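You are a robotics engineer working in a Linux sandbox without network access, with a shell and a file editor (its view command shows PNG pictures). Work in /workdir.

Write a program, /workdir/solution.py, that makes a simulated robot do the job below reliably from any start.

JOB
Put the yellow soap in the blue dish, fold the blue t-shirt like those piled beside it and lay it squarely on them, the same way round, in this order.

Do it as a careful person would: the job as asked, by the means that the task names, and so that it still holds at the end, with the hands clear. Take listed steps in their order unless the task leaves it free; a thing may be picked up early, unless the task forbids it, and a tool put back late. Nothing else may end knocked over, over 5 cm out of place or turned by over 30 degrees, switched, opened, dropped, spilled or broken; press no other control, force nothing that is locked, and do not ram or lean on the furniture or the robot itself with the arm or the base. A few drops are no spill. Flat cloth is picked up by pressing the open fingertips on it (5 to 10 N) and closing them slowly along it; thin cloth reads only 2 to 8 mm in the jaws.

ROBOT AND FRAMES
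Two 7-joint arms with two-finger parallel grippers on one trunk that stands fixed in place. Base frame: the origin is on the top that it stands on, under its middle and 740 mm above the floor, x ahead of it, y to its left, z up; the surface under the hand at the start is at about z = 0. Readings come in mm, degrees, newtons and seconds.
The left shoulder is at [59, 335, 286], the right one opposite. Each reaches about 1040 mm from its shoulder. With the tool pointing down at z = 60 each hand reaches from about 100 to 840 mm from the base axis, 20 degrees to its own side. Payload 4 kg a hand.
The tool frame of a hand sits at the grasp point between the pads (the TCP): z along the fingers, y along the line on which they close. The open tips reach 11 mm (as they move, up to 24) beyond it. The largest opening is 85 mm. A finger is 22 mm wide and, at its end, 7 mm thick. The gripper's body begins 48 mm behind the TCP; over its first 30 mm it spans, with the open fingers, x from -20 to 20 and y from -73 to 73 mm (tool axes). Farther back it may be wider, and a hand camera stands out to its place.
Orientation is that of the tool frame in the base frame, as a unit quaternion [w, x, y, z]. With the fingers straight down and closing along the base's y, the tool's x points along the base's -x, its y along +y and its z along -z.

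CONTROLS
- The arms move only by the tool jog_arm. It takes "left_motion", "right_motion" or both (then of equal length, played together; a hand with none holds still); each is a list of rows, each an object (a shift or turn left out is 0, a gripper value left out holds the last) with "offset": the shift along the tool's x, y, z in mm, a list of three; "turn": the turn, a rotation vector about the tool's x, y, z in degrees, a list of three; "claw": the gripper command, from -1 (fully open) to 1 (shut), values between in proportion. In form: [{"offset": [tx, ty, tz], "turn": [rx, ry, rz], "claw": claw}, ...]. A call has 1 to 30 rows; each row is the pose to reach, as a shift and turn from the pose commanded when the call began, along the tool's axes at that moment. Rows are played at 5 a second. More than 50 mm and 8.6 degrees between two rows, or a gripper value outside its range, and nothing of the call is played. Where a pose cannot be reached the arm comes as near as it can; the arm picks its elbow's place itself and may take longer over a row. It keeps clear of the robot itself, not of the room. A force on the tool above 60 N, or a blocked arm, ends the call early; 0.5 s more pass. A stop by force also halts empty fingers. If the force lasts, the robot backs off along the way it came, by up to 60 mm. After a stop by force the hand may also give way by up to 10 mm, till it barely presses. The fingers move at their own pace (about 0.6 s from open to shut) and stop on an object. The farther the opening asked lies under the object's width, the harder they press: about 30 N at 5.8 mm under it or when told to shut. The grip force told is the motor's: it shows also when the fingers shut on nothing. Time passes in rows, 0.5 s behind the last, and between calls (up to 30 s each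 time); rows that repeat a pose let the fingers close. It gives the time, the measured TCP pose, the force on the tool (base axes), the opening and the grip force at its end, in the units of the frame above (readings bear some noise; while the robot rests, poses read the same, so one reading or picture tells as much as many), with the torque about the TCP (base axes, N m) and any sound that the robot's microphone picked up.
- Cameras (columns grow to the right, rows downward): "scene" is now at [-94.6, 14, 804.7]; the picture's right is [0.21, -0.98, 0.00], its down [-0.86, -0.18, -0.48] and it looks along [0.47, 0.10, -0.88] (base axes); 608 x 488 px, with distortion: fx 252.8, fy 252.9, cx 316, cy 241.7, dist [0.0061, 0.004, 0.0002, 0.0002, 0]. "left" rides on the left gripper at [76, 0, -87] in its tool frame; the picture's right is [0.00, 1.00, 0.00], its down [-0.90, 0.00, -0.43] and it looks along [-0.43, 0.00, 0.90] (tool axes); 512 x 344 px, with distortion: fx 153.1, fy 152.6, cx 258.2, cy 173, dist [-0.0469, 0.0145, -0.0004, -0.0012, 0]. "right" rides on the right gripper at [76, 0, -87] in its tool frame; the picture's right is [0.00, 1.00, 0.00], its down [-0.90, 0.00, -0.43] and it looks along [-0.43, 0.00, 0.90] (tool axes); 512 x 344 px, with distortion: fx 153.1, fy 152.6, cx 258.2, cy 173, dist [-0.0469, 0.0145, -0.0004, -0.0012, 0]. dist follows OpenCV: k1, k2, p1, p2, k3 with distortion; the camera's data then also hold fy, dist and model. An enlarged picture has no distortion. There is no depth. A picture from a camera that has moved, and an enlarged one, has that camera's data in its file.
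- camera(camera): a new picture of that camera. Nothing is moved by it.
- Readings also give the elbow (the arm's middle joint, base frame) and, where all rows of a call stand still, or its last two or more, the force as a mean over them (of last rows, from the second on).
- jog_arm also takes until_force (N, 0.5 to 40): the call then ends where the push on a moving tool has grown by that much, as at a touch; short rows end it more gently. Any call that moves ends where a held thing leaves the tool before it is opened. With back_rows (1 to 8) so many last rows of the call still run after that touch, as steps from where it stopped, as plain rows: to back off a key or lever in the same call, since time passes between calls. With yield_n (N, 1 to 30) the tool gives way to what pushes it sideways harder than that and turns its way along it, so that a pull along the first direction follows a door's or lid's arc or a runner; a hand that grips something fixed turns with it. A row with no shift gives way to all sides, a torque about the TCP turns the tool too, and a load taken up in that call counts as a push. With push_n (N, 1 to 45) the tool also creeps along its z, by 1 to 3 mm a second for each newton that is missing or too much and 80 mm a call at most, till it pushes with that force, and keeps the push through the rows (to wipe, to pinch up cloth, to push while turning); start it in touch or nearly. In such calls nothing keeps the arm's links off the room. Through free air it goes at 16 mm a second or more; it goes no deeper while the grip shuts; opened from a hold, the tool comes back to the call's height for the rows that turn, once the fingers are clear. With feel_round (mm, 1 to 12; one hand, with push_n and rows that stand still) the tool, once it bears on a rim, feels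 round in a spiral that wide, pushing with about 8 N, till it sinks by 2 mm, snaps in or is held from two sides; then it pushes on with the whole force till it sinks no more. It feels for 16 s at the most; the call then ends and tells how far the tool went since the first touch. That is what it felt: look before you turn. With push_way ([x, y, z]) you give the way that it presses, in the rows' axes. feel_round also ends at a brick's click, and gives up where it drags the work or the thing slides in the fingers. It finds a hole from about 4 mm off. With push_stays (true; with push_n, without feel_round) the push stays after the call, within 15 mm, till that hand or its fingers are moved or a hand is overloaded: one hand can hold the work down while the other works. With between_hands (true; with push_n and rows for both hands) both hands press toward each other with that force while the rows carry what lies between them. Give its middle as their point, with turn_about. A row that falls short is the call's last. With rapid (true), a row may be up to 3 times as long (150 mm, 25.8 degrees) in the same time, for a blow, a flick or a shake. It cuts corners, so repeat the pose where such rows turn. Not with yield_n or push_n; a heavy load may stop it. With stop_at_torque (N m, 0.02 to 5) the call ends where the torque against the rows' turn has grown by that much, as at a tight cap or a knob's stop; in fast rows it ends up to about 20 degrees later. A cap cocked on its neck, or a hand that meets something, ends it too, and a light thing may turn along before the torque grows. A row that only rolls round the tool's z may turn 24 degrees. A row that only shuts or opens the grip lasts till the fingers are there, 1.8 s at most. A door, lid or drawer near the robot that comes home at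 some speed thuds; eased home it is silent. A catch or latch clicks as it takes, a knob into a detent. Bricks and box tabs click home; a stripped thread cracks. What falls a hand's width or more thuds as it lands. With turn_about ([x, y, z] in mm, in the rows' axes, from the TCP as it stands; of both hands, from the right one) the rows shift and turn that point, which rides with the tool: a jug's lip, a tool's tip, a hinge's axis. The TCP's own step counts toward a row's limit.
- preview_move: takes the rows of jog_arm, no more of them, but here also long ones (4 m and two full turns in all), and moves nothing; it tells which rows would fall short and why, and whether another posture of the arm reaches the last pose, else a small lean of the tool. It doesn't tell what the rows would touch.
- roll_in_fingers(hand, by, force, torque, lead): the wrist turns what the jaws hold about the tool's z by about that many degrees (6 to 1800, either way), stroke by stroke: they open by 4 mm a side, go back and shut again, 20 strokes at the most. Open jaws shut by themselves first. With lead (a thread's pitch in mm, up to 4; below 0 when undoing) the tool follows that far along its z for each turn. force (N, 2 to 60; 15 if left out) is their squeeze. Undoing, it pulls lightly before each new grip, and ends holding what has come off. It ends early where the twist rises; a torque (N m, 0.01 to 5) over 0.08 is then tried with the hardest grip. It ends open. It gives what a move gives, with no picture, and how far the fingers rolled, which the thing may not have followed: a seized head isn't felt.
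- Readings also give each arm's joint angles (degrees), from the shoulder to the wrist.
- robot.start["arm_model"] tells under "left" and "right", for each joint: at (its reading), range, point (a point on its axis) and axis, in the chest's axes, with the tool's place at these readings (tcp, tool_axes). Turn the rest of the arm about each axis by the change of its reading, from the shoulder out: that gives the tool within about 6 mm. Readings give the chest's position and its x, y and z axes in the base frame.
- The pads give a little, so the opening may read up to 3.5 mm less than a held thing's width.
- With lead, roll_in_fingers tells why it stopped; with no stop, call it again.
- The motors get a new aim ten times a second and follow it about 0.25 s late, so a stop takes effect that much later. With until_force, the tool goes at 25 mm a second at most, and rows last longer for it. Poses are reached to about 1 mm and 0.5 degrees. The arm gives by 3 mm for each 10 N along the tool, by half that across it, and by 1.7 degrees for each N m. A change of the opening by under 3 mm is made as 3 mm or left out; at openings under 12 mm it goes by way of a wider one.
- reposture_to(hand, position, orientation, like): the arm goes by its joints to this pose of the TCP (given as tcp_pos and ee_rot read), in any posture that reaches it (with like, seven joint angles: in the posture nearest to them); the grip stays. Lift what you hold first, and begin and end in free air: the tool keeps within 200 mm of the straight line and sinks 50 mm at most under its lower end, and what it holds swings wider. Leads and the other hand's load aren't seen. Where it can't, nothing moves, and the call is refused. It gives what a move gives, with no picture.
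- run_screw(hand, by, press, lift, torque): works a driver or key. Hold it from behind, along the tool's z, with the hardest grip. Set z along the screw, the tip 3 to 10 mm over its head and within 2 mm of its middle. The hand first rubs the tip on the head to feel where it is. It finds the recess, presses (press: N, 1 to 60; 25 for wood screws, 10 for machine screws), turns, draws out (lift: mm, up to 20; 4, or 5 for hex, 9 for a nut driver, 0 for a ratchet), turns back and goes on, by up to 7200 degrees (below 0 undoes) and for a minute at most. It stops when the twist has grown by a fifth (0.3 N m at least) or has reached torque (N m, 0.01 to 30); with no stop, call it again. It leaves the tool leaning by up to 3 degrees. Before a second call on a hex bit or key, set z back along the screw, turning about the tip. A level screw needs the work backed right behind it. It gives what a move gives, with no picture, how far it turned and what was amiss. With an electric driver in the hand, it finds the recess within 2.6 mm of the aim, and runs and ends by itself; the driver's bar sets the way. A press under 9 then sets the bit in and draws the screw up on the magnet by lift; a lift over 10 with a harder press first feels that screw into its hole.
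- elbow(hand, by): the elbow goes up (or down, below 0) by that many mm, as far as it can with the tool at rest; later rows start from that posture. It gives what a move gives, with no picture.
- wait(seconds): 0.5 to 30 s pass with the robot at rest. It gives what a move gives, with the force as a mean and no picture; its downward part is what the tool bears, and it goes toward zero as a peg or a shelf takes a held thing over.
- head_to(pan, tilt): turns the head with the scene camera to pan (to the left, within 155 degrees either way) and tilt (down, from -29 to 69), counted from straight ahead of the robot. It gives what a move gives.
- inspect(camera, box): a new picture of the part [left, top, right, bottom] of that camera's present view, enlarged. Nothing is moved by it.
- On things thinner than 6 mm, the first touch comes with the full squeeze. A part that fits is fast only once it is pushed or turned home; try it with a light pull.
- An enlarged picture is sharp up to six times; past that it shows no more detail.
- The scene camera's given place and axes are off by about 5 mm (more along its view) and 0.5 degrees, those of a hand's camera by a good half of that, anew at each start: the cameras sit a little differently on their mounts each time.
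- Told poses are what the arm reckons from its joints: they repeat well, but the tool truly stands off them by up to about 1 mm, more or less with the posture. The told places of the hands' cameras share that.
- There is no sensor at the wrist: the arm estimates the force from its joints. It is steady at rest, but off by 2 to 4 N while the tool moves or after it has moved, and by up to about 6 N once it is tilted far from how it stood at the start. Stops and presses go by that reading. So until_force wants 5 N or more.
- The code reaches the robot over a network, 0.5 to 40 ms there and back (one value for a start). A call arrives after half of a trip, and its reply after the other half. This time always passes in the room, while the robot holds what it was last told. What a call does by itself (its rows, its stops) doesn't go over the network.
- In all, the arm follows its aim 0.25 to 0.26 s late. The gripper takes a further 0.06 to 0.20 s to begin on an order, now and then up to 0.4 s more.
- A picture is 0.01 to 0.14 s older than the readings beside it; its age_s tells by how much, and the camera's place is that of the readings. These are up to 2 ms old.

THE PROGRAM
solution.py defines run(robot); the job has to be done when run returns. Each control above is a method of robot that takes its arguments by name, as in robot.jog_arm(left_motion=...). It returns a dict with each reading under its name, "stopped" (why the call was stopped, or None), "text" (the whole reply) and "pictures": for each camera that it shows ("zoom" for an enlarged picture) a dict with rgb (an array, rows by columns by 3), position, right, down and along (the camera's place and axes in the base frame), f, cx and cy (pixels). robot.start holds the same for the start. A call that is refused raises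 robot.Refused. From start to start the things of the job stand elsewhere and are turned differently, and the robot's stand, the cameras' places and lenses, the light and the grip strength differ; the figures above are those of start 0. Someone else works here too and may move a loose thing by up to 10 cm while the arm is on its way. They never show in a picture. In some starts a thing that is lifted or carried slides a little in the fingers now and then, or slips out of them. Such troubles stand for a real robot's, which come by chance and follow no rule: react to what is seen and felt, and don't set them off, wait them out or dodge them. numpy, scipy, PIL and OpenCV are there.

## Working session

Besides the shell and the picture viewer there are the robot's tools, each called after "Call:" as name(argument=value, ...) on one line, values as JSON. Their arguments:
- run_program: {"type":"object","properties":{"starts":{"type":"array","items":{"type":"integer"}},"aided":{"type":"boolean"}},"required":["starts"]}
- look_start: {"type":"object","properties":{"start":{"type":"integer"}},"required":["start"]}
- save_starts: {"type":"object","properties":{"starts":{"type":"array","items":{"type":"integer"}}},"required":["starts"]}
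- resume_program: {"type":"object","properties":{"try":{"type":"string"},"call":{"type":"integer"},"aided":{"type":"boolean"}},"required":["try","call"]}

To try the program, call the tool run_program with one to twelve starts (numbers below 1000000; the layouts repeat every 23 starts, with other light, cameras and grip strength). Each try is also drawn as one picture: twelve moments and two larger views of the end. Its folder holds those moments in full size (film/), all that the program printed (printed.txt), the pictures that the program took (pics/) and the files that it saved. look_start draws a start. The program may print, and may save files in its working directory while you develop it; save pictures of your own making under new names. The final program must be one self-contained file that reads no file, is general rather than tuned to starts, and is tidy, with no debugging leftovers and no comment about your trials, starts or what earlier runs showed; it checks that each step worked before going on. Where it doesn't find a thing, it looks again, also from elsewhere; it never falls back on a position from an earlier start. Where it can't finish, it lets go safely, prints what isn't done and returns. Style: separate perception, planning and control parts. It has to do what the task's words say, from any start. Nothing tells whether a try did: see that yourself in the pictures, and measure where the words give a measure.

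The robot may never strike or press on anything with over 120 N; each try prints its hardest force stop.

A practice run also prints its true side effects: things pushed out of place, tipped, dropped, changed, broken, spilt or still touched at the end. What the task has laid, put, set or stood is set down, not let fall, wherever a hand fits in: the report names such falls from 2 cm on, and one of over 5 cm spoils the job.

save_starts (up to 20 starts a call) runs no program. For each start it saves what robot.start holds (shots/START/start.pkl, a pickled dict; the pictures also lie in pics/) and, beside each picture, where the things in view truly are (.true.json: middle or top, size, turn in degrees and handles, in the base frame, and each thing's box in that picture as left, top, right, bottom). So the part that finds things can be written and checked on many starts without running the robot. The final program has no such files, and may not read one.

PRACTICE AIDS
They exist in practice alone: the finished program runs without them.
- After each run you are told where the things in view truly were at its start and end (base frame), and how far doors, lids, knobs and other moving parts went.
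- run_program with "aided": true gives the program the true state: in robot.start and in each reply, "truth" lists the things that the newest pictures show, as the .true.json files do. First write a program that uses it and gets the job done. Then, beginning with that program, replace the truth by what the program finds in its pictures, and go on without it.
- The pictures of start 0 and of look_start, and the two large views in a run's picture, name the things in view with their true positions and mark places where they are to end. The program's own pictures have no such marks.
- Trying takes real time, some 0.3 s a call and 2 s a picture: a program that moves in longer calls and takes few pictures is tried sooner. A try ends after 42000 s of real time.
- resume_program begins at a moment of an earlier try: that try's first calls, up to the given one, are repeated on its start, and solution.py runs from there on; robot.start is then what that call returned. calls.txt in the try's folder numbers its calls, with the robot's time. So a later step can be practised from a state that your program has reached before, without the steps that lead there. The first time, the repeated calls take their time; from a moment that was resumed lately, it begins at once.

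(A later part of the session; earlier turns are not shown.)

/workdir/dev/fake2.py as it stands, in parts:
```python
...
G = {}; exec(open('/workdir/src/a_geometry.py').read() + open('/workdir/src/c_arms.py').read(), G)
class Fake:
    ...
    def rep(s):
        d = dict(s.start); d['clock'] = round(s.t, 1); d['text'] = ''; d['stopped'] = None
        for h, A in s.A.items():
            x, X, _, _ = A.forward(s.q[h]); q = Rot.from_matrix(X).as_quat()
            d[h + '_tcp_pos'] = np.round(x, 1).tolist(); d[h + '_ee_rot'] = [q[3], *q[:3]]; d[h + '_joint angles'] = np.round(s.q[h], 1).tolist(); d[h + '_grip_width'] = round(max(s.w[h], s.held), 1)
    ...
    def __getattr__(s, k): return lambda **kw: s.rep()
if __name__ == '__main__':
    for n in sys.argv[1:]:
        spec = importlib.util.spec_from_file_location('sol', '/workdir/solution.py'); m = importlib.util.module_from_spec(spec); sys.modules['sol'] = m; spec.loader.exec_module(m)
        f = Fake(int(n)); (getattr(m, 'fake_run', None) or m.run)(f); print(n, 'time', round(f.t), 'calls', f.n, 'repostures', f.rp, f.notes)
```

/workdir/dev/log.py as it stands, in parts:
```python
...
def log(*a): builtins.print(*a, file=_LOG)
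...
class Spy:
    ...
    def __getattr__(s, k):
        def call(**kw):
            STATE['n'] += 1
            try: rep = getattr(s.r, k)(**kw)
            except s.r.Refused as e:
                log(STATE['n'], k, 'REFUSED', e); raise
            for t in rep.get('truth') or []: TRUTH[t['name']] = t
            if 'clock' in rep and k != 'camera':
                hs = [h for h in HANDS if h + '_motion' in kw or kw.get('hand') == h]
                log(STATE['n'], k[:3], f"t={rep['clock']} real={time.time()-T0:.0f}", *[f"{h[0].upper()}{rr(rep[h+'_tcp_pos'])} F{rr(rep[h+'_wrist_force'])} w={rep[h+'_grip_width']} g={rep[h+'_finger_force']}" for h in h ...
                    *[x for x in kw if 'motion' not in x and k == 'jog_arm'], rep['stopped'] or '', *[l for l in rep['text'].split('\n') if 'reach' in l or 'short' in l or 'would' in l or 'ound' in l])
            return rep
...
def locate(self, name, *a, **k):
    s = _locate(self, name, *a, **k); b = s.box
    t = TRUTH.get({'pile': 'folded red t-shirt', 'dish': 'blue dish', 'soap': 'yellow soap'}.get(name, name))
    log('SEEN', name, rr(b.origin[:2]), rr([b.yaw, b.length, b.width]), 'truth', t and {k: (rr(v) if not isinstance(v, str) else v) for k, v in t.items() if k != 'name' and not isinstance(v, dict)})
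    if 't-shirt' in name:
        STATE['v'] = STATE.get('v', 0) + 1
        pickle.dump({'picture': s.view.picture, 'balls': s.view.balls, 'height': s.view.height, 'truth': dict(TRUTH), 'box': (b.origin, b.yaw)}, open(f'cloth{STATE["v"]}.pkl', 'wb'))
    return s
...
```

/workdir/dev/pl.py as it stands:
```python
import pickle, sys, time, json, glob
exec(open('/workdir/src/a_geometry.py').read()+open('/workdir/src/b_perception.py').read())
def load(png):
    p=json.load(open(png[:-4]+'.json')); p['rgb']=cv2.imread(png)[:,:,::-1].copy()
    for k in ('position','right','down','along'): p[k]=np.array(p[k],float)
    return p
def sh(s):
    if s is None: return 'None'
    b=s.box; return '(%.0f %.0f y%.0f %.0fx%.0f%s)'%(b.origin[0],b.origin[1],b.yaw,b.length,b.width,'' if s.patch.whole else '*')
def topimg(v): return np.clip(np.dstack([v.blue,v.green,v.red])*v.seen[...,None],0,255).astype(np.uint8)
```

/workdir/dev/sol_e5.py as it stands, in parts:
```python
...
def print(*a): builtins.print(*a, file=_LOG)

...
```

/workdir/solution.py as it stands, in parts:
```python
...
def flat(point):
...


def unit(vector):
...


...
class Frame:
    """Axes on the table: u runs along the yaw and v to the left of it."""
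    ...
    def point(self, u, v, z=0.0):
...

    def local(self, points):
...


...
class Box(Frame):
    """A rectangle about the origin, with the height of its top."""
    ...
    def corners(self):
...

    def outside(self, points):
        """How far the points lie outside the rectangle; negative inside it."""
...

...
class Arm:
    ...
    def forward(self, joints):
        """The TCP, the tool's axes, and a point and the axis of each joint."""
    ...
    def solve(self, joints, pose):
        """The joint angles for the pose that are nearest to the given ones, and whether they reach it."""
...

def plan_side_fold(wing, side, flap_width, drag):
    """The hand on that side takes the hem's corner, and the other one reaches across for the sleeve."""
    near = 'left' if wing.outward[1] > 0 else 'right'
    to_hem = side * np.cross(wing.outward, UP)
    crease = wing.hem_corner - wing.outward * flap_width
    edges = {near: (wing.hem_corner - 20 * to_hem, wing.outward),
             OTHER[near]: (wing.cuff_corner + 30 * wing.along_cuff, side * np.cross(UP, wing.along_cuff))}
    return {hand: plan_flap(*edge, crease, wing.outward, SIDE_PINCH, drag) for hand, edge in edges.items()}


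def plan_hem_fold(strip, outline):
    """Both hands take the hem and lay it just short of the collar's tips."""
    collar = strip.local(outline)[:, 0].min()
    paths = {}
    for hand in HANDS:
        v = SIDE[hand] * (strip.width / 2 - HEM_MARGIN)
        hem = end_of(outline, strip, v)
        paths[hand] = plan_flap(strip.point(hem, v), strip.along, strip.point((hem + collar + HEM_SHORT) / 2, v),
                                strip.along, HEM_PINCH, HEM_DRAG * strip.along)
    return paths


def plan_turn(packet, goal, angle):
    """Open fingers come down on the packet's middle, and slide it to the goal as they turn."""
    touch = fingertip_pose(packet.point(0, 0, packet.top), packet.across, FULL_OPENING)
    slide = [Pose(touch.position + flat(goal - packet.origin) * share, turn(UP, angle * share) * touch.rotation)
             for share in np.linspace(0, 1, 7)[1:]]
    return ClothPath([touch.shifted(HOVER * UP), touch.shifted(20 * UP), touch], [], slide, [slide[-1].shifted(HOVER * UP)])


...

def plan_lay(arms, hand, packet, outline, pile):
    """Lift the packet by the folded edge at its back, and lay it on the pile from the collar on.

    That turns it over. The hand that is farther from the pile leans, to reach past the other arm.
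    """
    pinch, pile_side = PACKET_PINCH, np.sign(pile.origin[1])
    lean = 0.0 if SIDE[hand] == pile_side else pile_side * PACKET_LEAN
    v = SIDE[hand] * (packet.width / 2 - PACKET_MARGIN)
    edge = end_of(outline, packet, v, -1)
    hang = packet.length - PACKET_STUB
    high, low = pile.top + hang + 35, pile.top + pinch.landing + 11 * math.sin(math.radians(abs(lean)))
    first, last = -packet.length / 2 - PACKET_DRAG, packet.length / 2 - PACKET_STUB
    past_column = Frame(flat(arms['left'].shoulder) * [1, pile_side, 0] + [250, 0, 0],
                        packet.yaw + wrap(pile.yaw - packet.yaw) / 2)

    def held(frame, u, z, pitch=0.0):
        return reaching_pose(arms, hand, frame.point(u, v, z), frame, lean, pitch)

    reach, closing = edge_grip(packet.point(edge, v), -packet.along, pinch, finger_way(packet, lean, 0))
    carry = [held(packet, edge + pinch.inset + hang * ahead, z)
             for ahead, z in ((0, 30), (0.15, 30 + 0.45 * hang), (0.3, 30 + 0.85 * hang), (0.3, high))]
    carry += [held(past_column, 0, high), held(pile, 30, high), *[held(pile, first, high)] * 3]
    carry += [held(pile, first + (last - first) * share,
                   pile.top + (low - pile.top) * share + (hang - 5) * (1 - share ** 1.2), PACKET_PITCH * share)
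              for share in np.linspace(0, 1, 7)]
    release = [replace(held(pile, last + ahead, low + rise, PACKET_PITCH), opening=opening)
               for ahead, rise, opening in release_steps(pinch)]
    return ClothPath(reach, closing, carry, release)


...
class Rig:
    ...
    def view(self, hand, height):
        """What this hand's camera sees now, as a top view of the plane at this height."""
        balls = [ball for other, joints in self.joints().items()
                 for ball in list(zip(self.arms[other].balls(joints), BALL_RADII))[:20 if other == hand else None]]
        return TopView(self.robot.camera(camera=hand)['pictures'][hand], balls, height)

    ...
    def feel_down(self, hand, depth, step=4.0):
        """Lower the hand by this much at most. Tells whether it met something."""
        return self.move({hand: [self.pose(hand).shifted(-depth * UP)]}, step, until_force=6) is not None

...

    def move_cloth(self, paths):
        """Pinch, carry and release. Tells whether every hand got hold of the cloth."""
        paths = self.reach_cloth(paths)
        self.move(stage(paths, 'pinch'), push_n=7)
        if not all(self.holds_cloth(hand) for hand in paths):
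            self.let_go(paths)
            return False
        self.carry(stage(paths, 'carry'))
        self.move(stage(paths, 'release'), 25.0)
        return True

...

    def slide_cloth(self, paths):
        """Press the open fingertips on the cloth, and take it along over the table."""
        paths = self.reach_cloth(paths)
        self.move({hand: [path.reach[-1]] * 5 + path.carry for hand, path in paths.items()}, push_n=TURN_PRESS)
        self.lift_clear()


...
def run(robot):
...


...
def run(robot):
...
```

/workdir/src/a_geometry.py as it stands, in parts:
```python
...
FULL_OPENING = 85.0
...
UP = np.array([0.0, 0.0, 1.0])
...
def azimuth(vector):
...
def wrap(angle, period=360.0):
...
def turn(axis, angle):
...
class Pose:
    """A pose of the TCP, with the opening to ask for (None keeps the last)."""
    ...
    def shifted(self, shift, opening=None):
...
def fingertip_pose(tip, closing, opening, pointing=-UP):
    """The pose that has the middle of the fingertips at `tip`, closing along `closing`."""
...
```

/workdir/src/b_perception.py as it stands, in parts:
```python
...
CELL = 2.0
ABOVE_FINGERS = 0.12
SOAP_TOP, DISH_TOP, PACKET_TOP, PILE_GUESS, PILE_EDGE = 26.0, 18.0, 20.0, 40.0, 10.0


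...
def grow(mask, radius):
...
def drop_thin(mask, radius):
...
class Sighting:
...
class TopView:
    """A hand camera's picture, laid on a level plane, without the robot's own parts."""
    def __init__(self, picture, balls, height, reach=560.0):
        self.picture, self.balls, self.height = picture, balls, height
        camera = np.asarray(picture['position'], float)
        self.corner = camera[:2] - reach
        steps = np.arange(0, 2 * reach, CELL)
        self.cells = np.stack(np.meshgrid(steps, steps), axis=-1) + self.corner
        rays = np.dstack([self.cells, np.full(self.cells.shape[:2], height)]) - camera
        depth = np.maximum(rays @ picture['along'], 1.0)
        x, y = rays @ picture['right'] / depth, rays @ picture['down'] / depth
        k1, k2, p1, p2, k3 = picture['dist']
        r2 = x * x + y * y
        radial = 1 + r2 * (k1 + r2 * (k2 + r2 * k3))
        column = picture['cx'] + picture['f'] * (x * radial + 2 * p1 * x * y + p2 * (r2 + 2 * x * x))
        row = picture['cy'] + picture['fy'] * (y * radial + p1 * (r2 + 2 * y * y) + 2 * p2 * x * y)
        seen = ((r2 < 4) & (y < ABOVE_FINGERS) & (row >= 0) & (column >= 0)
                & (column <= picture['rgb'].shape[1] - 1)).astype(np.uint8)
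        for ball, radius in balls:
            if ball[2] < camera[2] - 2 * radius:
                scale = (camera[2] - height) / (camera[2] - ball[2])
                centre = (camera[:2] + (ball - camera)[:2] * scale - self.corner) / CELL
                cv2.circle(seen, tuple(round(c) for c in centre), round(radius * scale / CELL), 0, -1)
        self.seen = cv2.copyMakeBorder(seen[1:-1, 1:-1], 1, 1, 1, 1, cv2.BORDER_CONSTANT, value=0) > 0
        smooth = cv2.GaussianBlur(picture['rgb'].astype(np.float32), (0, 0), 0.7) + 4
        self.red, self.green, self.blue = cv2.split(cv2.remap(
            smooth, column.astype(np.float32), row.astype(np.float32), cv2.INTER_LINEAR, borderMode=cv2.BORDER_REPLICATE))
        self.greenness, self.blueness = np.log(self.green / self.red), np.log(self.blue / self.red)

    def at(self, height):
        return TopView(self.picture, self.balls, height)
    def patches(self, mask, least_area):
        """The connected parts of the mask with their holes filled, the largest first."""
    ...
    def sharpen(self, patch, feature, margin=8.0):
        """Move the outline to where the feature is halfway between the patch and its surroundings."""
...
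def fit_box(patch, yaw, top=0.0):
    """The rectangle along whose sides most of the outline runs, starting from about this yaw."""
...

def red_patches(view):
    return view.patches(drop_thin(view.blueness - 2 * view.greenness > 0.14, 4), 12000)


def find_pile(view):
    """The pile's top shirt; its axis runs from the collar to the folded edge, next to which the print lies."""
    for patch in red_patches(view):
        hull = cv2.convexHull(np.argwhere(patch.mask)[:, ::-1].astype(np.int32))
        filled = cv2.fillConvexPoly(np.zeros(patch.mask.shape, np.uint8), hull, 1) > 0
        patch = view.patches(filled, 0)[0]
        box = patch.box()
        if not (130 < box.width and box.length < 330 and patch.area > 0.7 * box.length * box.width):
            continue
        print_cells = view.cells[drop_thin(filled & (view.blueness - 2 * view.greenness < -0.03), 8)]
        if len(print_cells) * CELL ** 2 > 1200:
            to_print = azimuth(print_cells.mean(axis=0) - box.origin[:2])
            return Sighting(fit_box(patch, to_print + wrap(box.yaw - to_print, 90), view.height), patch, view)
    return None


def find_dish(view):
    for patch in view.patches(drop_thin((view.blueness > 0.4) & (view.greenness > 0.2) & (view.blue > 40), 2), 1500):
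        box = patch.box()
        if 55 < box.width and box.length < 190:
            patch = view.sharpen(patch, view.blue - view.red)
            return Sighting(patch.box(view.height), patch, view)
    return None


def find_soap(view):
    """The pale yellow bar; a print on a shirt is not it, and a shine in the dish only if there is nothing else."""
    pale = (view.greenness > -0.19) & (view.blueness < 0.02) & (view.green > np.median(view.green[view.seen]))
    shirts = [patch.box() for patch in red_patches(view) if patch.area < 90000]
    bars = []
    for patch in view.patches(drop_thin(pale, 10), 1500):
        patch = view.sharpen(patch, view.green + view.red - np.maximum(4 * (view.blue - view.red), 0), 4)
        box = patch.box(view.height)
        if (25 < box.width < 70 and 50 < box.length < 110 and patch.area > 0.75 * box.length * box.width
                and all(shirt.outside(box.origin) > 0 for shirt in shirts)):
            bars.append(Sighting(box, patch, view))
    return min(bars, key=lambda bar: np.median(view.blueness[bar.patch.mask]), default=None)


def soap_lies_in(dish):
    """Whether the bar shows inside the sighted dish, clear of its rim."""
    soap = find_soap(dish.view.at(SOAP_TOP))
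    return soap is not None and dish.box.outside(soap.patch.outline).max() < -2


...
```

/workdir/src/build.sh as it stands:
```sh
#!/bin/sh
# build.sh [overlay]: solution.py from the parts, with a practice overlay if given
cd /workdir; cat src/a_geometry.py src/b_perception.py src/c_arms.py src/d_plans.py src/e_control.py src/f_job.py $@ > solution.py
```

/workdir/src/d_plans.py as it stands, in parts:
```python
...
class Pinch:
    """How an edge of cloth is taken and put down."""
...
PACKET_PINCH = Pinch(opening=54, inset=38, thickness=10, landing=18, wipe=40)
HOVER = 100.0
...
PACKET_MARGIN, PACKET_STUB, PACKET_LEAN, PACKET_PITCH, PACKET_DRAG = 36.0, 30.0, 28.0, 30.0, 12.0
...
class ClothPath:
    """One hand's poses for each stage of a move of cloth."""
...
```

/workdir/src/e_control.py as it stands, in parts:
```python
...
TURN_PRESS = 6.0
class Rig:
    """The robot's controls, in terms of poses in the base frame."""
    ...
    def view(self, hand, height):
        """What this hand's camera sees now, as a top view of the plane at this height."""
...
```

```bash
cd /workdir; python3 - <<'E'
import re
s=open('src/b_perception.py').read()
s=s.replace('''        self.greenness, self.blueness = np.log(self.green / self.red), np.log(self.blue / self.red)
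''','''        self.greenness, self.blueness = np.log(self.green / self.red), np.log(self.blue / self.red)
        self.redness = self.blueness - 2 * self.greenness
''')
a=s.index('def red_patches'); b=s.index('def soap_lies_in')
s=s[:a]+'''def find_pile(view):
    """The pile's top shirt; its axis runs from the collar to the folded edge, next to which the print lies."""
    for patch in view.patches(drop_thin(view.redness > RED, 4), 12000):
        level = np.percentile(view.redness[patch.mask], 60)
        hull = cv2.convexHull(np.argwhere(patch.mask)[:, ::-1].astype(np.int32))
        filled = cv2.fillConvexPoly(np.zeros(patch.mask.shape, np.uint8), hull, 1) > 0
        patch = view.patches(filled, 0)[0]
        box = patch.box()
        if not (130 < box.width and box.length < 330 and patch.area > 0.7 * box.length * box.width):
            continue
        print_cells = view.cells[drop_thin(filled & (view.redness < 0.2 * level), 14)]
        if len(print_cells) * CELL ** 2 > 1200:
            to_print = azimuth(print_cells.mean(axis=0) - box.origin[:2])
            return Sighting(fit_box(patch, to_print + wrap(box.yaw - to_print, 90), view.height), patch, view)
    return None


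def find_dish(view):
    """The small, deep blue thing. What lies in it makes it paler."""
    for least in (0.1, 0.4):
        blue = (view.blueness > least) & (view.greenness > least / 2) & (view.blue > 30)
        for patch in view.patches(drop_thin(blue, 2), 1500):
            box = patch.box()
            if 55 < box.width and box.length < 190 and (view.blueness[patch.mask] > 0.5).sum() * CELL ** 2 > 200:
                patch = view.sharpen(patch, view.blue - view.red)
                return Sighting(patch.box(view.height), patch, view)
    return None


def find_soap(view):
    """The pale yellow bar; a print on red cloth is not it, and a shine in the dish only if there is nothing else."""
    pale = (view.greenness > -0.19) & (view.blueness < 0.02) & (view.green > np.median(view.green[view.seen]))
    bars = []
    for patch in view.patches(drop_thin(pale, 10), 1500):
        around = grow(patch.mask, 36) & ~grow(patch.mask, 16) & view.seen
        patch = view.sharpen(patch, view.green + view.red - np.maximum(4 * (view.blue - view.red), 0), 4)
        box = patch.box(view.height)
        if (25 < box.width < 70 and 50 < box.length < 110 and patch.area > 0.75 * box.length * box.width
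                and (around & (view.redness > RED)).sum() < 0.45 * around.sum()):
            bars.append(Sighting(box, patch, view))
    return min(bars, key=lambda bar: (not bar.patch.whole, np.median(view.blueness[bar.patch.mask])), default=None)


'''+s[b:]
s=s.replace("ABOVE_FINGERS = 0.12\n","ABOVE_FINGERS = 0.12\nRED = 0.14\n")
open('src/b_perception.py','w').write(s)
E
cd dev; cat > pall.py <<'E'
exec(open('/workdir/dev/pl.py').read())
import re
def truth(s):
    T={}
    for c in ['scene','left','right']:
        for t in json.load(open(f'/workdir/shots/{s%23}/pics/000_{c}.true.json'))['things']: T[t['name']]=t
    return T
for d in sys.argv[1:]:
    s=int(d.split('start')[1]); T=truth(s)
    print('==',d,'soap',np.round(T['yellow soap']['centre'][:2]),'pile',np.round(T['folded red t-shirt']['centre'][:2]),round(T['folded red t-shirt']['yaw']-90))
    for f in sorted(glob.glob(f'{d}/pics/*t.png'))[2:12]:
        p=load(f)
        if 'dist' not in p: continue
        di=find_dish(TopView(p,[],DISH_TOP))
        print(f[-13:-4].strip('/'),np.round(p['position']).astype(int),'S',sh(find_soap(TopView(p,[],SOAP_TOP))),'D',sh(di),di and di.patch.whole and soap_lies_in(di),'P',sh(find_pile(TopView(p,[],31))))
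E
python3 pall.py ../runs/011_start1{2,3,4,5,6,7,8,9}
```

```text
== ../runs/011_start12 soap [507. 430.] pile [243. 542.] -23
009_left [377 486 499] S (507 433 y27 77x49) D (495 571 y90 124x94) False P (243 544 y-24 234x212)
012_left [262 567 380] S (505 434 y27 81x58) D (494 565 y90 114x98*) False P (241 542 y-24 235x211)
021_left [513 580 228] S (505 434 y27 80x57) D (493 570 y90 126x94) False P None
025_left [525 436 226] S (506 432 y27 77x47) D (493 572 y90 130x94) False P None
028_left [519 436 174] S (459 423 y28 72x46*) D (493 571 y90 132x94*) False P None
032_left [509 577 227] S None D (493 570 y90 124x94) False P None
034_left [524 434 226] S (433 417 y28 79x47*) D (494 572 y90 130x94) False P None
036_left [452 421 240] S (431 416 y28 77x46) D (490 571 y90 130x82*) False P None
040_left [444 420 175] S (430 415 y28 78x46) D None None P None
043_left [509 578 227] S None D (493 570 y90 126x94) False P None
== ../runs/011_start13 soap [497. 340.] pile [252. 561.] -30
010_left [375 488 499] S (493 343 y32 75x53) D (492 568 y90 124x92) False P (252 561 y-31 230x207)
012_left [270 583 380] S (489 346 y32 75x62) D (489 568 y90 124x96*) False P (250 560 y-32 229x206)
020_right [344  32 501] S None D None None P None
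024_right [ 375 -488  501] S None D None None P None
030_left [194 676 499] S (488 347 y31 75x63) D (489 568 y90 122x96) False P (247 561 y-32 231x206)
034_left [266 583 380] S (489 346 y32 75x62) D (489 568 y90 124x96*) False P (250 560 y-32 229x206)
045_left [504 578 228] S (507 358 y124 59x52*) D (492 569 y90 120x90) False P None
047_left [505 346 226] S (494 340 y32 74x45) D (492 564 y90 134x92) False P None
051_left [505 346 174] S (494 338 y32 74x45) D None None P None
057_left [491 562 154] S (492 502 y180 60x42*) D (493 566 y90 118x90*) False P None
== ../runs/011_start14 soap [470. 434.] pile [220. 522.] 15
009_left [377 490 499] S (468 437 y165 75x46) D (490 572 y90 122x92) False P (220 526 y15 231x208)
012_left [240 551 379] S (467 437 y166 76x45) D (469 536 y140 124x58*) False P (218 524 y14 230x207)
022_left [508 583 228] S (470 439 y165 73x47*) D (492 572 y90 120x90) False P None
025_left [485 443 227] S (469 436 y165 74x45) D (491 569 y90 122x90*) False P None
028_left [483 434 175] S (469 437 y165 74x44) D (492 567 y90 128x92) False P None
035_left [492 568 155] S None D (494 570 y90 118x90*) False P None
042_left [509 582 228] S (490 574 y90 74x48) D (492 572 y90 122x92) True P None
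043_left [509 582 228] S (490 574 y90 74x48) D (492 572 y90 122x92) True P None
047_left [377 489 499] S (491 571 y90 82x46) D None None P (220 525 y15 232x207)
054_right [345  32 500] S None D None None P None
== ../runs/011_start15 soap [362. 315.] pile [268. 560.] -20
009_left [376 490 499] S (359 322 y35 77x50) D (491 570 y90 122x92) False P (268 561 y-21 232x209)
012_left [288 586 380] S (356 326 y34 77x59) D (490 569 y90 120x94*) False P (266 561 y-22 231x207)
021_left [508 580 227] S None D (492 570 y90 118x90) False P None
024_left [376 326 227] S (359 319 y34 73x44) D None None P (321 551 y-97 190x124*)
027_left [370 328 175] S (359 317 y34 72x44) D None None P None
033_left [490 568 155] S (489 507 y180 64x40*) D (494 568 y90 118x90*) False P None
041_left [508 582 228] S (489 573 y90 76x48) D (492 571 y90 120x90) True P None
045_right [389 137 545] S (497 581 y90 82x66) D None None P (275 567 y-22 242x219*)
052_left [379 411 500] S (493 570 y90 80x54) D None None P (269 561 y-21 231x210)
== ../runs/011_start16 soap [478. 393.] pile [227. 518.] -6
009_left [376 487 499] S (473 386 y176 79x48) D (491 562 y90 120x92) False P (221 513 y-6 236x212)
012_left [242 534 380] S (477 385 y176 79x51) D None None P (223 510 y-7 237x212)
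022_left [507 569 228] S None D (491 565 y90 126x94) False P None
024_left [491 386 226] S (474 390 y176 78x46) D (491 567 y90 136x94) False P None
028_left [488 387 174] S (474 392 y176 78x46) D (492 568 y90 136x94*) False P None
034_left [490 558 153] S (490 498 y180 62x42*) D (495 560 y90 118x96*) False P None
042_left [508 573 227] S (488 564 y90 80x50) D (492 566 y90 128x94) True P None
043_left [508 573 227] S (488 564 y90 80x50) D (492 566 y90 128x94) True P None
047_left [376 486 499] S (489 560 y90 78x48) D None None P (222 514 y-6 236x212)
053_right [345  32 501] S None D None None P None
== ../runs/011_start17 soap [522. 422.] pile [247. 552.] 23
009_left [378 487 500] S (523 430 y14 76x48) D (495 576 y90 124x92) False P (246 561 y24 235x213)
011_left [266 585 380] S (520 431 y13 75x51) D (491 576 y90 124x96*) False P (245 558 y22 235x211)
021_left [512 587 228] S (524 429 y14 75x50) D (497 575 y90 122x92) False P None
023_left [541 433 226] S (526 427 y14 76x46) D (497 573 y90 130x94) False P None
027_left [540 429 174] S (525 427 y13 76x46) D (496 570 y90 136x94*) False P None
033_left [498 570 154] S None D (492 571 y90 120x92*) False P None
041_left [514 583 227] S (499 575 y90 78x48) D (496 574 y90 124x94) True P None
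042_left [514 583 227] S (499 575 y90 78x48) D (496 574 y90 124x94) True P None
046_left [378 487 499] S (497 576 y90 80x48) D (494 575 y90 126x94) True P (246 561 y24 236x213)
052_right [345  32 500] S None D None None P None
== ../runs/011_start18 soap [520. 395.] pile [238. 541.] 11
009_left [376 486 499] S (519 398 y13 77x49) D (492 572 y90 122x94) False P (235 544 y12 235x211)
012_left [255 566 380] S (520 398 y11 77x53) D (474 547 y140 138x77*) False P (235 542 y11 235x211)
021_left [510 579 228] S (519 398 y14 76x56) D (493 570 y90 124x92) False P None
025_left [538 399 226] S (519 397 y12 77x47) D (494 570 y90 132x94) False P None
028_left [534 398 175] S (520 397 y12 77x46) D (494 571 y90 136x94*) False P None
034_left [493 564 154] S (491 503 y180 66x40*) D (492 566 y90 118x92*) False P None
042_left [509 577 227] S (492 571 y90 78x48) D (493 571 y90 126x94) True P None
043_left [509 577 227] S (492 571 y90 78x48) D (493 571 y90 126x94) True P None
049_right [395 133 544] S (486 577 y90 78x68) D None None P (233 552 y12 234x217)
056_left [379 407 500] S (494 571 y90 86x52) D (493 571 y90 126x94) True P (235 545 y12 235x212)
== ../runs/011_start19 soap [530. 360.] pile [248. 544.] 15
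009_left [376 487 500] S (529 357 y155 77x46) D (494 568 y90 124x94) False P (247 545 y15 233x211)
012_left [266 567 379] S (530 356 y153 78x48) D (492 564 y90 116x98*) False P (247 542 y14 234x210)
021_left [509 577 226] S (529 358 y153 76x50*) D (494 568 y90 124x92) False P None
025_left [547 357 226] S (529 358 y155 76x46) D (494 567 y90 134x92) False P None
028_left [542 351 174] S (528 359 y155 76x46) D None None P None
035_left [493 561 153] S (496 498 y180 64x36*) D (495 564 y90 116x94*) False P None
042_left [510 575 228] S (492 565 y90 78x50) D (494 568 y90 124x94) True P None
049_right [390 134 543] S (496 573 y90 84x66) D (496 571 y90 136x102) True P (251 551 y16 234x216)
056_left [378 408 499] S (494 564 y90 90x50) D (494 567 y90 128x96) True P (248 546 y15 233x211)
```

```bash
cd /workdir; python3 - <<'E'
s=open('src/b_perception.py').read()
s=s.replace('''            if 55 < box.width and box.length < 190 and (view.blueness[patch.mask] > 0.5).sum() * CELL ** 2 > 200:
''','''            deep_blue = (view.blueness[patch.mask] > 0.5).sum() * CELL ** 2 > 200
            if 55 < box.width and box.length < 190 and (deep_blue or patch.whole):
''')
open('src/b_perception.py','w').write(s)
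E
cat > dev/fake3.py <<'E'
"""fake2 + drawn pictures + a polygon for the cloth: runs the whole program offline"""
import sys, time, importlib.util, numpy as np, cv2, json, traceback
sys.path.insert(0,'/workdir/dev')
from fake2 import Fake, G, Rot
class Fake3(Fake):
    def __init__(s,n,m):
        super().__init__(n); s.m=m; T={t['name']:t for t in s.start['truth']}; s.T=T
        B=lambda t,off,l,w,top: m.Box(m.flat(t['centre']),t['yaw']+off,l,w,top)
        s.pile=B(T['folded red t-shirt'],-90,232,208,41); s.soap=B(T['yellow soap'],90,75,45,30); s.dish=B(T['blue dish'],0,120,90,22)
        s.F=m.Frame(np.array([78.,54-100*(n%23==7),0]),4)
        half=[(0,0),(-5,45),(-18,70),(10,182),(96,277),(205,222),(190,182),(483,182)]
        s.poly=np.array(half+[(u,-v) for u,v in half[::-1]],float); s.z=3; s.stage=0; s.held=0
    def camera(s,camera):
        m=s.m; x,X,_,_=s.A[camera].forward(s.q[camera])
        p=dict(position=x+X@[76,0,-87],right=X@[0,1,0],down=X@m.unit([-.9,0,-.43]),along=X@m.unit([-.43,0,.9]),f=153.,fy=153.,cx=258.,cy=173.,dist=[0]*5)
        im=np.zeros((344,512,3),np.uint8); im[:]=(160,105,60)
        def draw(P,z,c):
            P=np.array(P,float); P=np.concatenate([np.linspace(a,b,20) for a,b in zip(P,np.roll(P,-1,0))]); P[:,2]=z; d=P-p['position']; dz=np.maximum(d@p['along'],5)
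            uv=np.c_[258+153*(d@p['right'])/dz,173+153*(d@p['down'])/dz]; cv2.fillPoly(im,[np.round(uv*16).astype(np.int32)],c,cv2.LINE_AA,4)
        draw(s.dish.corners(),18,(70,120,160)); draw(s.pile.corners(),31,(220,110,100))
        draw([s.pile.point(55+45*np.cos(a),45*np.sin(a)) for a in np.linspace(0,6.2,20)],41,(240,210,150))
        draw(s.soap.corners(),26,(230,205,140)); draw([s.F.point(u,v) for u,v in s.poly],s.z,(150,185,205))
        p['rgb']=im; r=s.rep(); r['pictures']={camera:p}; return r
    def jog_arm(s,**kw):
        m=s.m; w0=dict(s.w); r=super().jog_arm(**kw)
        for h in s.A:
            if h+'_motion' not in kw: continue
            P=np.array(r[h+'_tcp_pos'])
            if 'until_force' in kw and s.w[h]==0 and s.pile.outside(P)<0 and P[2]<66:
                s.q[h],_=s.A[h].solve(s.q[h],G['Pose'](np.array([P[0],P[1],65.3]),Rot.from_matrix(s.A[h].forward(s.q[h])[1]))); r=s.rep(); r['stopped']='touch'
            elif s.w[h]==0 and w0[h]>0 and P[2]<60: s.held=45 if s.soap.outside(P)<0 else 4; r=s.rep()
            elif s.w[h]>0 and s.held==45:
                s.held=0; s.soap=m.Box(m.flat(P),s.dish.yaw,75,45,30); r=s.rep()
        return r
def load():
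    spec=importlib.util.spec_from_file_location('sol','/workdir/solution.py'); m=importlib.util.module_from_spec(spec); sys.modules['sol']=m; spec.loader.exec_module(m); return m
def hook(m,f):
    def after(name,fn):
        o=getattr(m,name)
        def w(*a,**k):
            f.pending=lambda: fn(*a,**k); return o(*a,**k)
        setattr(m,name,w)
    def side(wing,sd,flap,drag):
        f.F.origin=f.F.origin+drag; f.poly[:,1]=sd*np.minimum(sd*f.poly[:,1],182-flap-6); f.z=6
    def hem(*a): f.poly[:,0]=np.minimum(f.poly[:,0],222); f.F.origin=f.F.origin+[40,0,0]; f.z=12
    def trn(packet,goal,angle,*a):
        f.poly=f.F.local(np.array([f.F.point(u,v) for u,v in f.poly]))-f.F.local(packet.origin); f.F=m.Frame(goal,f.F.yaw+angle)
    def lay(arms,hand,packet,outline,pile,*a): f.F=m.Frame(pile.origin,pile.yaw); f.z=53
    after('plan_side_fold',side); after('plan_hem_fold',hem); after('plan_turn',trn); after('plan_lay',lay)
    for name in ('move_cloth','slide_cloth'):
        def mk(o):
            def w(*a,**k):
                r=o(*a,**k); f.pending(); f.pending=lambda:None; f.marks.append(round(f.t)); return r
            return w
        setattr(m.Rig,name,mk(getattr(m.Rig,name)))
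    f.marks=[]
if __name__=='__main__':
    for n in sys.argv[1:]:
        t=time.process_time(); m=load(); f=Fake3(int(n),m); hook(m,f)
        try: m.run(f)
        except Exception: traceback.print_exc()
        print(n,'time',round(f.t),f.marks,'calls',f.n,'repostures',f.rp,'cpu',round(time.process_time()-t),f.notes,flush=True)
E
src/build.sh dev/log.py; mkdir -p /tmp/f; cd /tmp/f; python3 /workdir/dev/fake3.py 0 7 13
```

```text
0 time 268 [98, 130, 165, 191, 246] calls 89 repostures 24 cpu 4 ['call 28 gap 192 limit -1', 'call 30 gap 192 limit 1', 'call 40 gap 235 limit 3']
7 time 265 [94, 127, 167, 193, 246] calls 91 repostures 25 cpu 3 []
13 time 256 [92, 121, 157, 183, 236] calls 86 repostures 21 cpu 3 ['call 27 gap 188 limit -1', 'call 29 gap 188 limit 1', 'call 37 gap 232 limit 3', 'call 42 gap 12 limit 47']
```

```bash
cd /tmp/f; python3 /workdir/dev/fake3.py 0; cut -c1-130 log.txt | sed 's/F\[0, 0, 0\]//g; s/g=0.[0-9]//g; s/real=[0-9]*//' | sed -n 24,110p; python3 /workdir/dev/fake3.py 1 2 3 4 5 6 8 9 10 11 12 14 15 16 17 18 19
```

```text
0 time 268 [98, 130, 165, 191, 246] calls 89 repostures 24 cpu 4 ['call 28 gap 192 limit -1', 'call 30 gap 192 limit 1', 'call 40 gap 235 limit 3']
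1 time 264 [96, 128, 163, 189, 243] calls 89 repostures 24 cpu 3 ['call 28 gap 192 limit -1', 'call 30 gap 192 limit 1', 'call 40 gap 235 limit 3', 'call 45 gap 12 limit 47']
2 time 254 [90, 120, 155, 181, 234] calls 86 repostures 21 cpu 3 ['call 27 gap 187 limit -1', 'call 29 gap 187 limit 1', 'call 37 gap 230 limit 3', 'call 42 gap 12 limit 47']
3 time 254 [90, 120, 155, 181, 234] calls 86 repostures 21 cpu 3 ['call 27 gap 188 limit -1', 'call 29 gap 188 limit 1', 'call 37 gap 231 limit 3', 'call 42 gap 12 limit 47']
4 time 255 [90, 120, 155, 181, 234] calls 86 repostures 21 cpu 4 ['call 27 gap 187 limit -1', 'call 29 gap 187 limit 1', 'call 37 gap 231 limit 3', 'call 42 gap 12 limit 47']
5 time 267 [97, 129, 164, 190, 245] calls 89 repostures 24 cpu 4 ['call 28 gap 192 limit -1', 'call 30 gap 192 limit 1', 'call 40 gap 235 limit 3']
6 time 257 [93, 123, 158, 184, 236] calls 87 repostures 22 cpu 4 ['call 28 gap 187 limit -1', 'call 30 gap 187 limit 1', 'call 38 gap 231 limit 3', 'call 43 gap 12 limit 47']
8 time 253 [90, 120, 155, 181, 232] calls 84 repostures 19 cpu 4 ['call 27 gap 188 limit -1', 'call 29 gap 188 limit 1', 'call 37 gap 233 limit 3', 'call 42 gap 12 limit 47']
9 time 255 [90, 120, 155, 181, 234] calls 86 repostures 21 cpu 4 ['call 27 gap 188 limit -1', 'call 29 gap 188 limit 1', 'call 37 gap 231 limit 3', 'call 42 gap 12 limit 47']
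10 time 266 [96, 129, 164, 190, 245] calls 89 repostures 24 cpu 4 ['call 28 gap 192 limit -1', 'call 30 gap 192 limit 1', 'call 40 gap 235 limit 3']
11 time 258 [93, 123, 158, 184, 237] calls 87 repostures 22 cpu 4 ['call 28 gap 187 limit -1', 'call 30 gap 187 limit 1', 'call 38 gap 231 limit 3', 'call 43 gap 12 limit 47']
12 time 254 [90, 120, 155, 181, 234] calls 86 repostures 21 cpu 3 ['call 27 gap 188 limit -1', 'call 29 gap 188 limit 1', 'call 37 gap 231 limit 3']
14 time 269 [97, 129, 164, 190, 246] calls 89 repostures 24 cpu 4 ['call 28 gap 193 limit -1', 'call 30 gap 193 limit 1', 'call 40 gap 236 limit 3']
15 time 255 [91, 121, 156, 182, 235] calls 86 repostures 21 cpu 4 ['call 27 gap 188 limit -1', 'call 29 gap 188 limit 1', 'call 37 gap 232 limit 3', 'call 42 gap 12 limit 47']
16 time 265 [97, 129, 164, 190, 244] calls 89 repostures 24 cpu 3 ['call 28 gap 192 limit -1', 'call 30 gap 192 limit 1', 'call 40 gap 235 limit 3', 'call 45 gap 12 limit 47']
17 time 261 [93, 122, 158, 184, 238] calls 87 repostures 22 cpu 3 ['call 28 gap 187 limit -1', 'call 30 gap 187 limit 1', 'call 38 gap 230 limit 3']
18 time 259 [91, 120, 155, 181, 236] calls 86 repostures 21 cpu 4 ['call 27 gap 188 limit -1', 'call 29 gap 187 limit 1', 'call 37 gap 231 limit 3']
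19 time 265 [97, 127, 162, 188, 242] calls 88 repostures 23 cpu 4 ['call 29 gap 188 limit -1', 'call 31 gap 188 limit 1', 'call 39 gap 232 limit 3', 'call 44 gap 12 limit 47']
```

```bash
cd /workdir; cat > dev/o_plain.py <<'E'
_run = run
def run(robot):
    try: _run(Spy(robot))
    except Exception: log(traceback.format_exc())
E
src/build.sh dev/log.py dev/o_plain.py; cd /tmp/f; python3 /workdir/dev/fake3.py 0;  cut -c1-130 log.txt | sed 's/F\[0, 0, 0\]//g; s/g=0.[0-9]//g; s/real=[0-9]*//' | sed -n 24,130p; grep -n "def which" -A8 /workdir/dev/fold0.py
```

```text
0 time 268 [98, 130, 165, 191, 246] calls 89 repostures 24 cpu 4 ['call 28 gap 192 limit -1', 'call 30 gap 192 limit 1', 'call 40 gap 235 limit 3']
27 jog t=53.3  L[495, 570, 52]  w=45  
28 jog t=55.6  L[495, 570, 30]  w=45  until_force 
29 jog t=56.5  L[495, 570, 30]  w=55.0  
30 jog t=57.4  L[495, 570, 120]  w=55.0  
31 jog t=60.3  L[444, 543, 141]  w=85.0  
SEEN dish [495, 570] [90, 122, 94] truth {'centre': [495, 570, 11], 'size': [120, 90, 22], 'yaw': 90, 'tilt': 0, 'foot_top_z': [0,
33 jog t=62.6  L[392, 431, 233]  w=85.0  
34 rep t=65.3  L[392, 431, 233]  w=85.0  
35 jog t=70.0  R[313, 133, 456]  w=85.0  
36 rep t=72.7  R[313, 133, 456]  w=85.0  
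SEEN blue t-shirt [313, 61] [0, 520, 552] truth {'centre': [301, 69, 2], 'corners': [[155, 334, 3], [193, -213, 3], [573, -94, 3],
38 jog t=77.4  R[554, -89, 127]  w=40.0  
39 rep t=80.1  R[554, -89, 127]  w=40.0  
40 jog t=85.4  L[219, -193, 127]  w=40.0  
41 rep t=88.1  L[219, -193, 127]  w=40.0  
42 jog t=89.6  L[219, -193, 27]  w=40.0  R[554, -89, 27]  w=40.0  
43 jog t=92.5  L[210, -178, 27]  w=4  R[553, -71, 27]  w=4  push_n 
44 jog t=96.0  L[191, 20, 36]  w=4  R[546, -37, 36]  w=4  
45 jog t=98.1  L[188, 55, 121]  w=40.0  R[544, -2, 121]  w=40.0  
46 jog t=103.0  L[392, 431, 233]  w=85.0  
47 rep t=105.7  L[392, 431, 233]  w=85.0  
48 jog t=109.6  R[275, 88, 459]  w=85.0  
49 rep t=112.3  R[275, 88, 459]  w=85.0  
SEEN blue t-shirt [310, 90] [0, 514, 388] truth {'centre': [301, 69, 2], 'corners': [[155, 334, 3], [193, -213, 3], [573, -94, 3],
51 jog t=114.8  L[529, 209, 127]  w=40.0  
52 rep t=117.5  L[529, 209, 126]  w=40.0  
53 jog t=120.4  R[178, 268, 127]  w=40.0  
54 jog t=121.9  L[529, 209, 27]  w=40.0  R[178, 268, 27]  w=40.0  
55 jog t=124.8  L[530, 191, 27]  w=4  R[171, 252, 27]  w=4  push_n 
56 jog t=128.1  L[536, 105, 36]  w=4  R[187, -4, 36]  w=4  
57 jog t=130.2  L[539, 70, 121]  w=40.0  R[190, -39, 121]  w=40.0  
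58 jog t=133.5  L[392, 431, 233]  w=85.0  
59 rep t=136.2  L[392, 431, 233]  w=85.0  
60 jog t=139.1  R[283, 10, 459]  w=85.0  
SEEN blue t-shirt [311, 18] [0, 512, 244] truth {'centre': [301, 69, 2], 'corners': [[155, 334, 3], [193, -213, 3], [573, -94, 3],
62 jog t=143.8  R[554, -44, 129]  w=52.0  
63 rep t=146.5  R[554, -44, 129]  w=52.0  
64 jog t=151.0  L[544, 112, 129]  w=52.0  
65 rep t=153.7  L[544, 112, 129]  w=52.0  
66 jog t=155.2  L[544, 112, 29]  w=52.0  R[554, -44, 29]  w=52.0  
67 jog t=158.7  L[520, 110, 29]  w=4  R[530, -45, 29]  w=4  push_n 
68 jog t=163.4  L[162, 85, 48]  w=4  R[173, -70, 48]  w=4  
69 jog t=165.5  L[127, 83, 133]  w=40.0  R[138, -72, 133]  w=40.0  
70 jog t=171.6  L[392, 431, 233]  w=85.0  
71 rep t=174.3  L[392, 431, 233]  w=85.0  
72 jog t=178.0  R[188, 12, 305]  w=85.0  
73 rep t=180.7  R[187, 12, 305]  w=85.0  
SEEN blue t-shirt [221, 9] [0, 252, 226] truth {'centre': [301, 69, 2], 'corners': [[155, 334, 3], [193, -213, 3], [573, -94, 3], 
75 jog t=182.8  R[226, 9, 131]  w=85.0  
76 jog t=184.3  R[226, 9, 31]  w=85.0  
77 jog t=190.6  R[447, 100, 31]  w=85.0  push_n 
78 jog t=191.5  R[447, 100, 120]  w=85.0  
79 jog t=198.0  R[402, 100, 305]  w=85.0  
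80 rep t=200.7  R[402, 100, 305]  w=85.0  
SEEN blue t-shirt [452, 100] [0, 240, 216] truth {'centre': [301, 69, 2], 'corners': [[155, 334, 3], [193, -213, 3], [573, -94, 3]
82 jog t=203.6  L[172, 488, 294]  w=85.0  
83 rep t=206.3  L[172, 488, 294]  w=85.0  
84 jog t=210.6  R[392, -431, 233]  w=85.0  
85 rep t=213.3  R[392, -431, 233]  w=85.0  
SEEN pile [199, 525] [5, 238, 215] truth {'centre': [199, 526, 31], 'size': [215, 244, 21], 'yaw': 95, 'tilt': 0, 'foot_top_z': [2
87 jog t=218.2  L[342, 171, 131]  w=54.0  
88 rep t=220.9  L[342, 171, 131]  w=54.0  
89 jog t=225.2  R[342, 20, 134]  w=54.0  
90 rep t=227.9  R[342, 20, 134]  w=54.0  
91 jog t=229.4  L[342, 171, 31]  w=54.0  R[342, 20, 34]  w=54.0  
92 jog t=232.9  L[367, 171, 31]  w=4  R[367, 20, 34]  w=4  push_n 
93 jog t=238.8  L[188, 596, 300]  w=4  R[206, 442, 294]  w=4  
94 jog t=244.5  L[290, 605, 80]  w=4  R[298, 449, 83]  w=4  
95 jog t=246.4  L[319, 607, 165]  w=40.0  R[327, 450, 167]  w=40.0  
96 jog t=250.3  R[573, 41, 194]  w=85.0  
97 jog t=254.2  R[392, -431, 233]  w=85.0  
98 rep t=256.9  R[392, -431, 233]  w=85.0  
99 jog t=259.4  L[173, 488, 296]  w=85.0  
100 rep t=262.1  L[173, 488, 296]  w=85.0  
SEEN blue t-shirt [194, 526] [0, 254, 228] truth {'centre': [301, 69, 2], 'corners': [[155, 334, 3], [193, -213, 3], [573, -94, 3]
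102 jog t=265.0  L[392, 431, 233]  w=85.0  
103 rep t=267.7  L[392, 431, 233]  w=85.0  
87:def which(robot):
88-    """practice only: the index of this start among the saved ones"""
89-    for s in range(20):
90-        if np.allclose(pickle.load(open(f'/workdir/shots/{s}/start.pkl', 'rb'))['left_tcp_pos'], robot.start['left_tcp_pos'], atol=1): return s
```

```bash
cd /workdir; cat >> dev/log.py <<'E'
def which(robot):
    for s in range(20):
        if np.allclose(pickle.load(open(f'/workdir/shots/{s}/start.pkl', 'rb'))['left_tcp_pos'], robot.start['left_tcp_pos'], atol=1): return s
def snap(rig, name, cam='scene'):
    if 'Fake' in type(rig.robot.r).__name__: return
    p = rig.robot.camera(camera=cam)['pictures'][cam]; cv2.imwrite(f'v_{name}.png', p['rgb'][:, :, ::-1])
E
cat > dev/o_v1.py <<'E'
V = {}
def plan_turn(packet, goal, angle):
    touch = fingertip_pose(packet.point(0, 0, packet.top), packet.along if V.get('along') else packet.across, FULL_OPENING)
    n = V.get('n', 7); S = np.linspace(0, 1, n)[1:]
    if V.get('seq'): pairs = [(0, s) for s in S] + [(1, 1)]
    else: pairs = [(s, s) for s in S]
    slide = [Pose(touch.position + flat(goal - packet.origin) * a, turn(UP, angle * b) * touch.rotation) for a, b in pairs]
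    return ClothPath([touch.shifted(HOVER * UP), touch.shifted(20 * UP), touch], [], slide, [slide[-1].shifted(HOVER * UP)])
_carry = Rig.carry
def carry(self, paths):
    if len(paths['left']) < 12: return _carry(self, paths)
    for k, (a, b) in enumerate(((0, 4), (4, 9), (9, 13), (13, 99))):
        _carry(self, {h: p[a:b] for h, p in paths.items()}); snap(self, f'lay{k}')
Rig.carry = carry
TURNS = [dict(), dict(along=1), dict(TURN_PRESS=3.5), dict(TURN_PRESS=10), dict(n=40), dict(seq=1)]
LAYS = [dict(), dict(PACKET_PITCH=0.), dict(PACKET_PINCH=Pinch(44, 28, 10, 16, 40), PACKET_STUB=22.), dict(PACKET_PITCH=45.)]
_run = run
def run(robot):
    k = which(robot); V.update(TURNS[k % 6]); V.update(LAYS[0 if k < 6 else 1 + k % 3]); globals().update({a: b for a, b in V.items() if a.isupper()}); log(k, V)
    try: _run(Spy(robot))
    except Exception: log(traceback.format_exc())
E
src/build.sh dev/log.py dev/o_v1.py; cd /tmp/f; for n in 1 4 5 6 7 8; do python3 /workdir/dev/fake3.py $n | cut -c1-100; grep -A20 Traceback log.txt; done
```

```text
1 time 264 [96, 128, 163, 193, 243] calls 91 repostures 24 cpu 3 ['call 28 gap 192 limit -1', 'call 
4 time 259 [90, 120, 155, 184, 238] calls 89 repostures 21 cpu 4 ['call 27 gap 187 limit -1', 'call 
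5 time 270 [97, 129, 164, 192, 247] calls 92 repostures 24 cpu 3 ['call 28 gap 192 limit -1', 'call 
6 time 257 [93, 123, 158, 184, 237] calls 89 repostures 22 cpu 3 ['call 28 gap 187 limit -1', 'call 
7 time 265 [94, 127, 167, 197, 245] calls 93 repostures 25 cpu 3 []
8 time 259 [90, 120, 155, 181, 236] calls 88 repostures 21 cpu 3 ['call 27 gap 188 limit -1', 'call 
```

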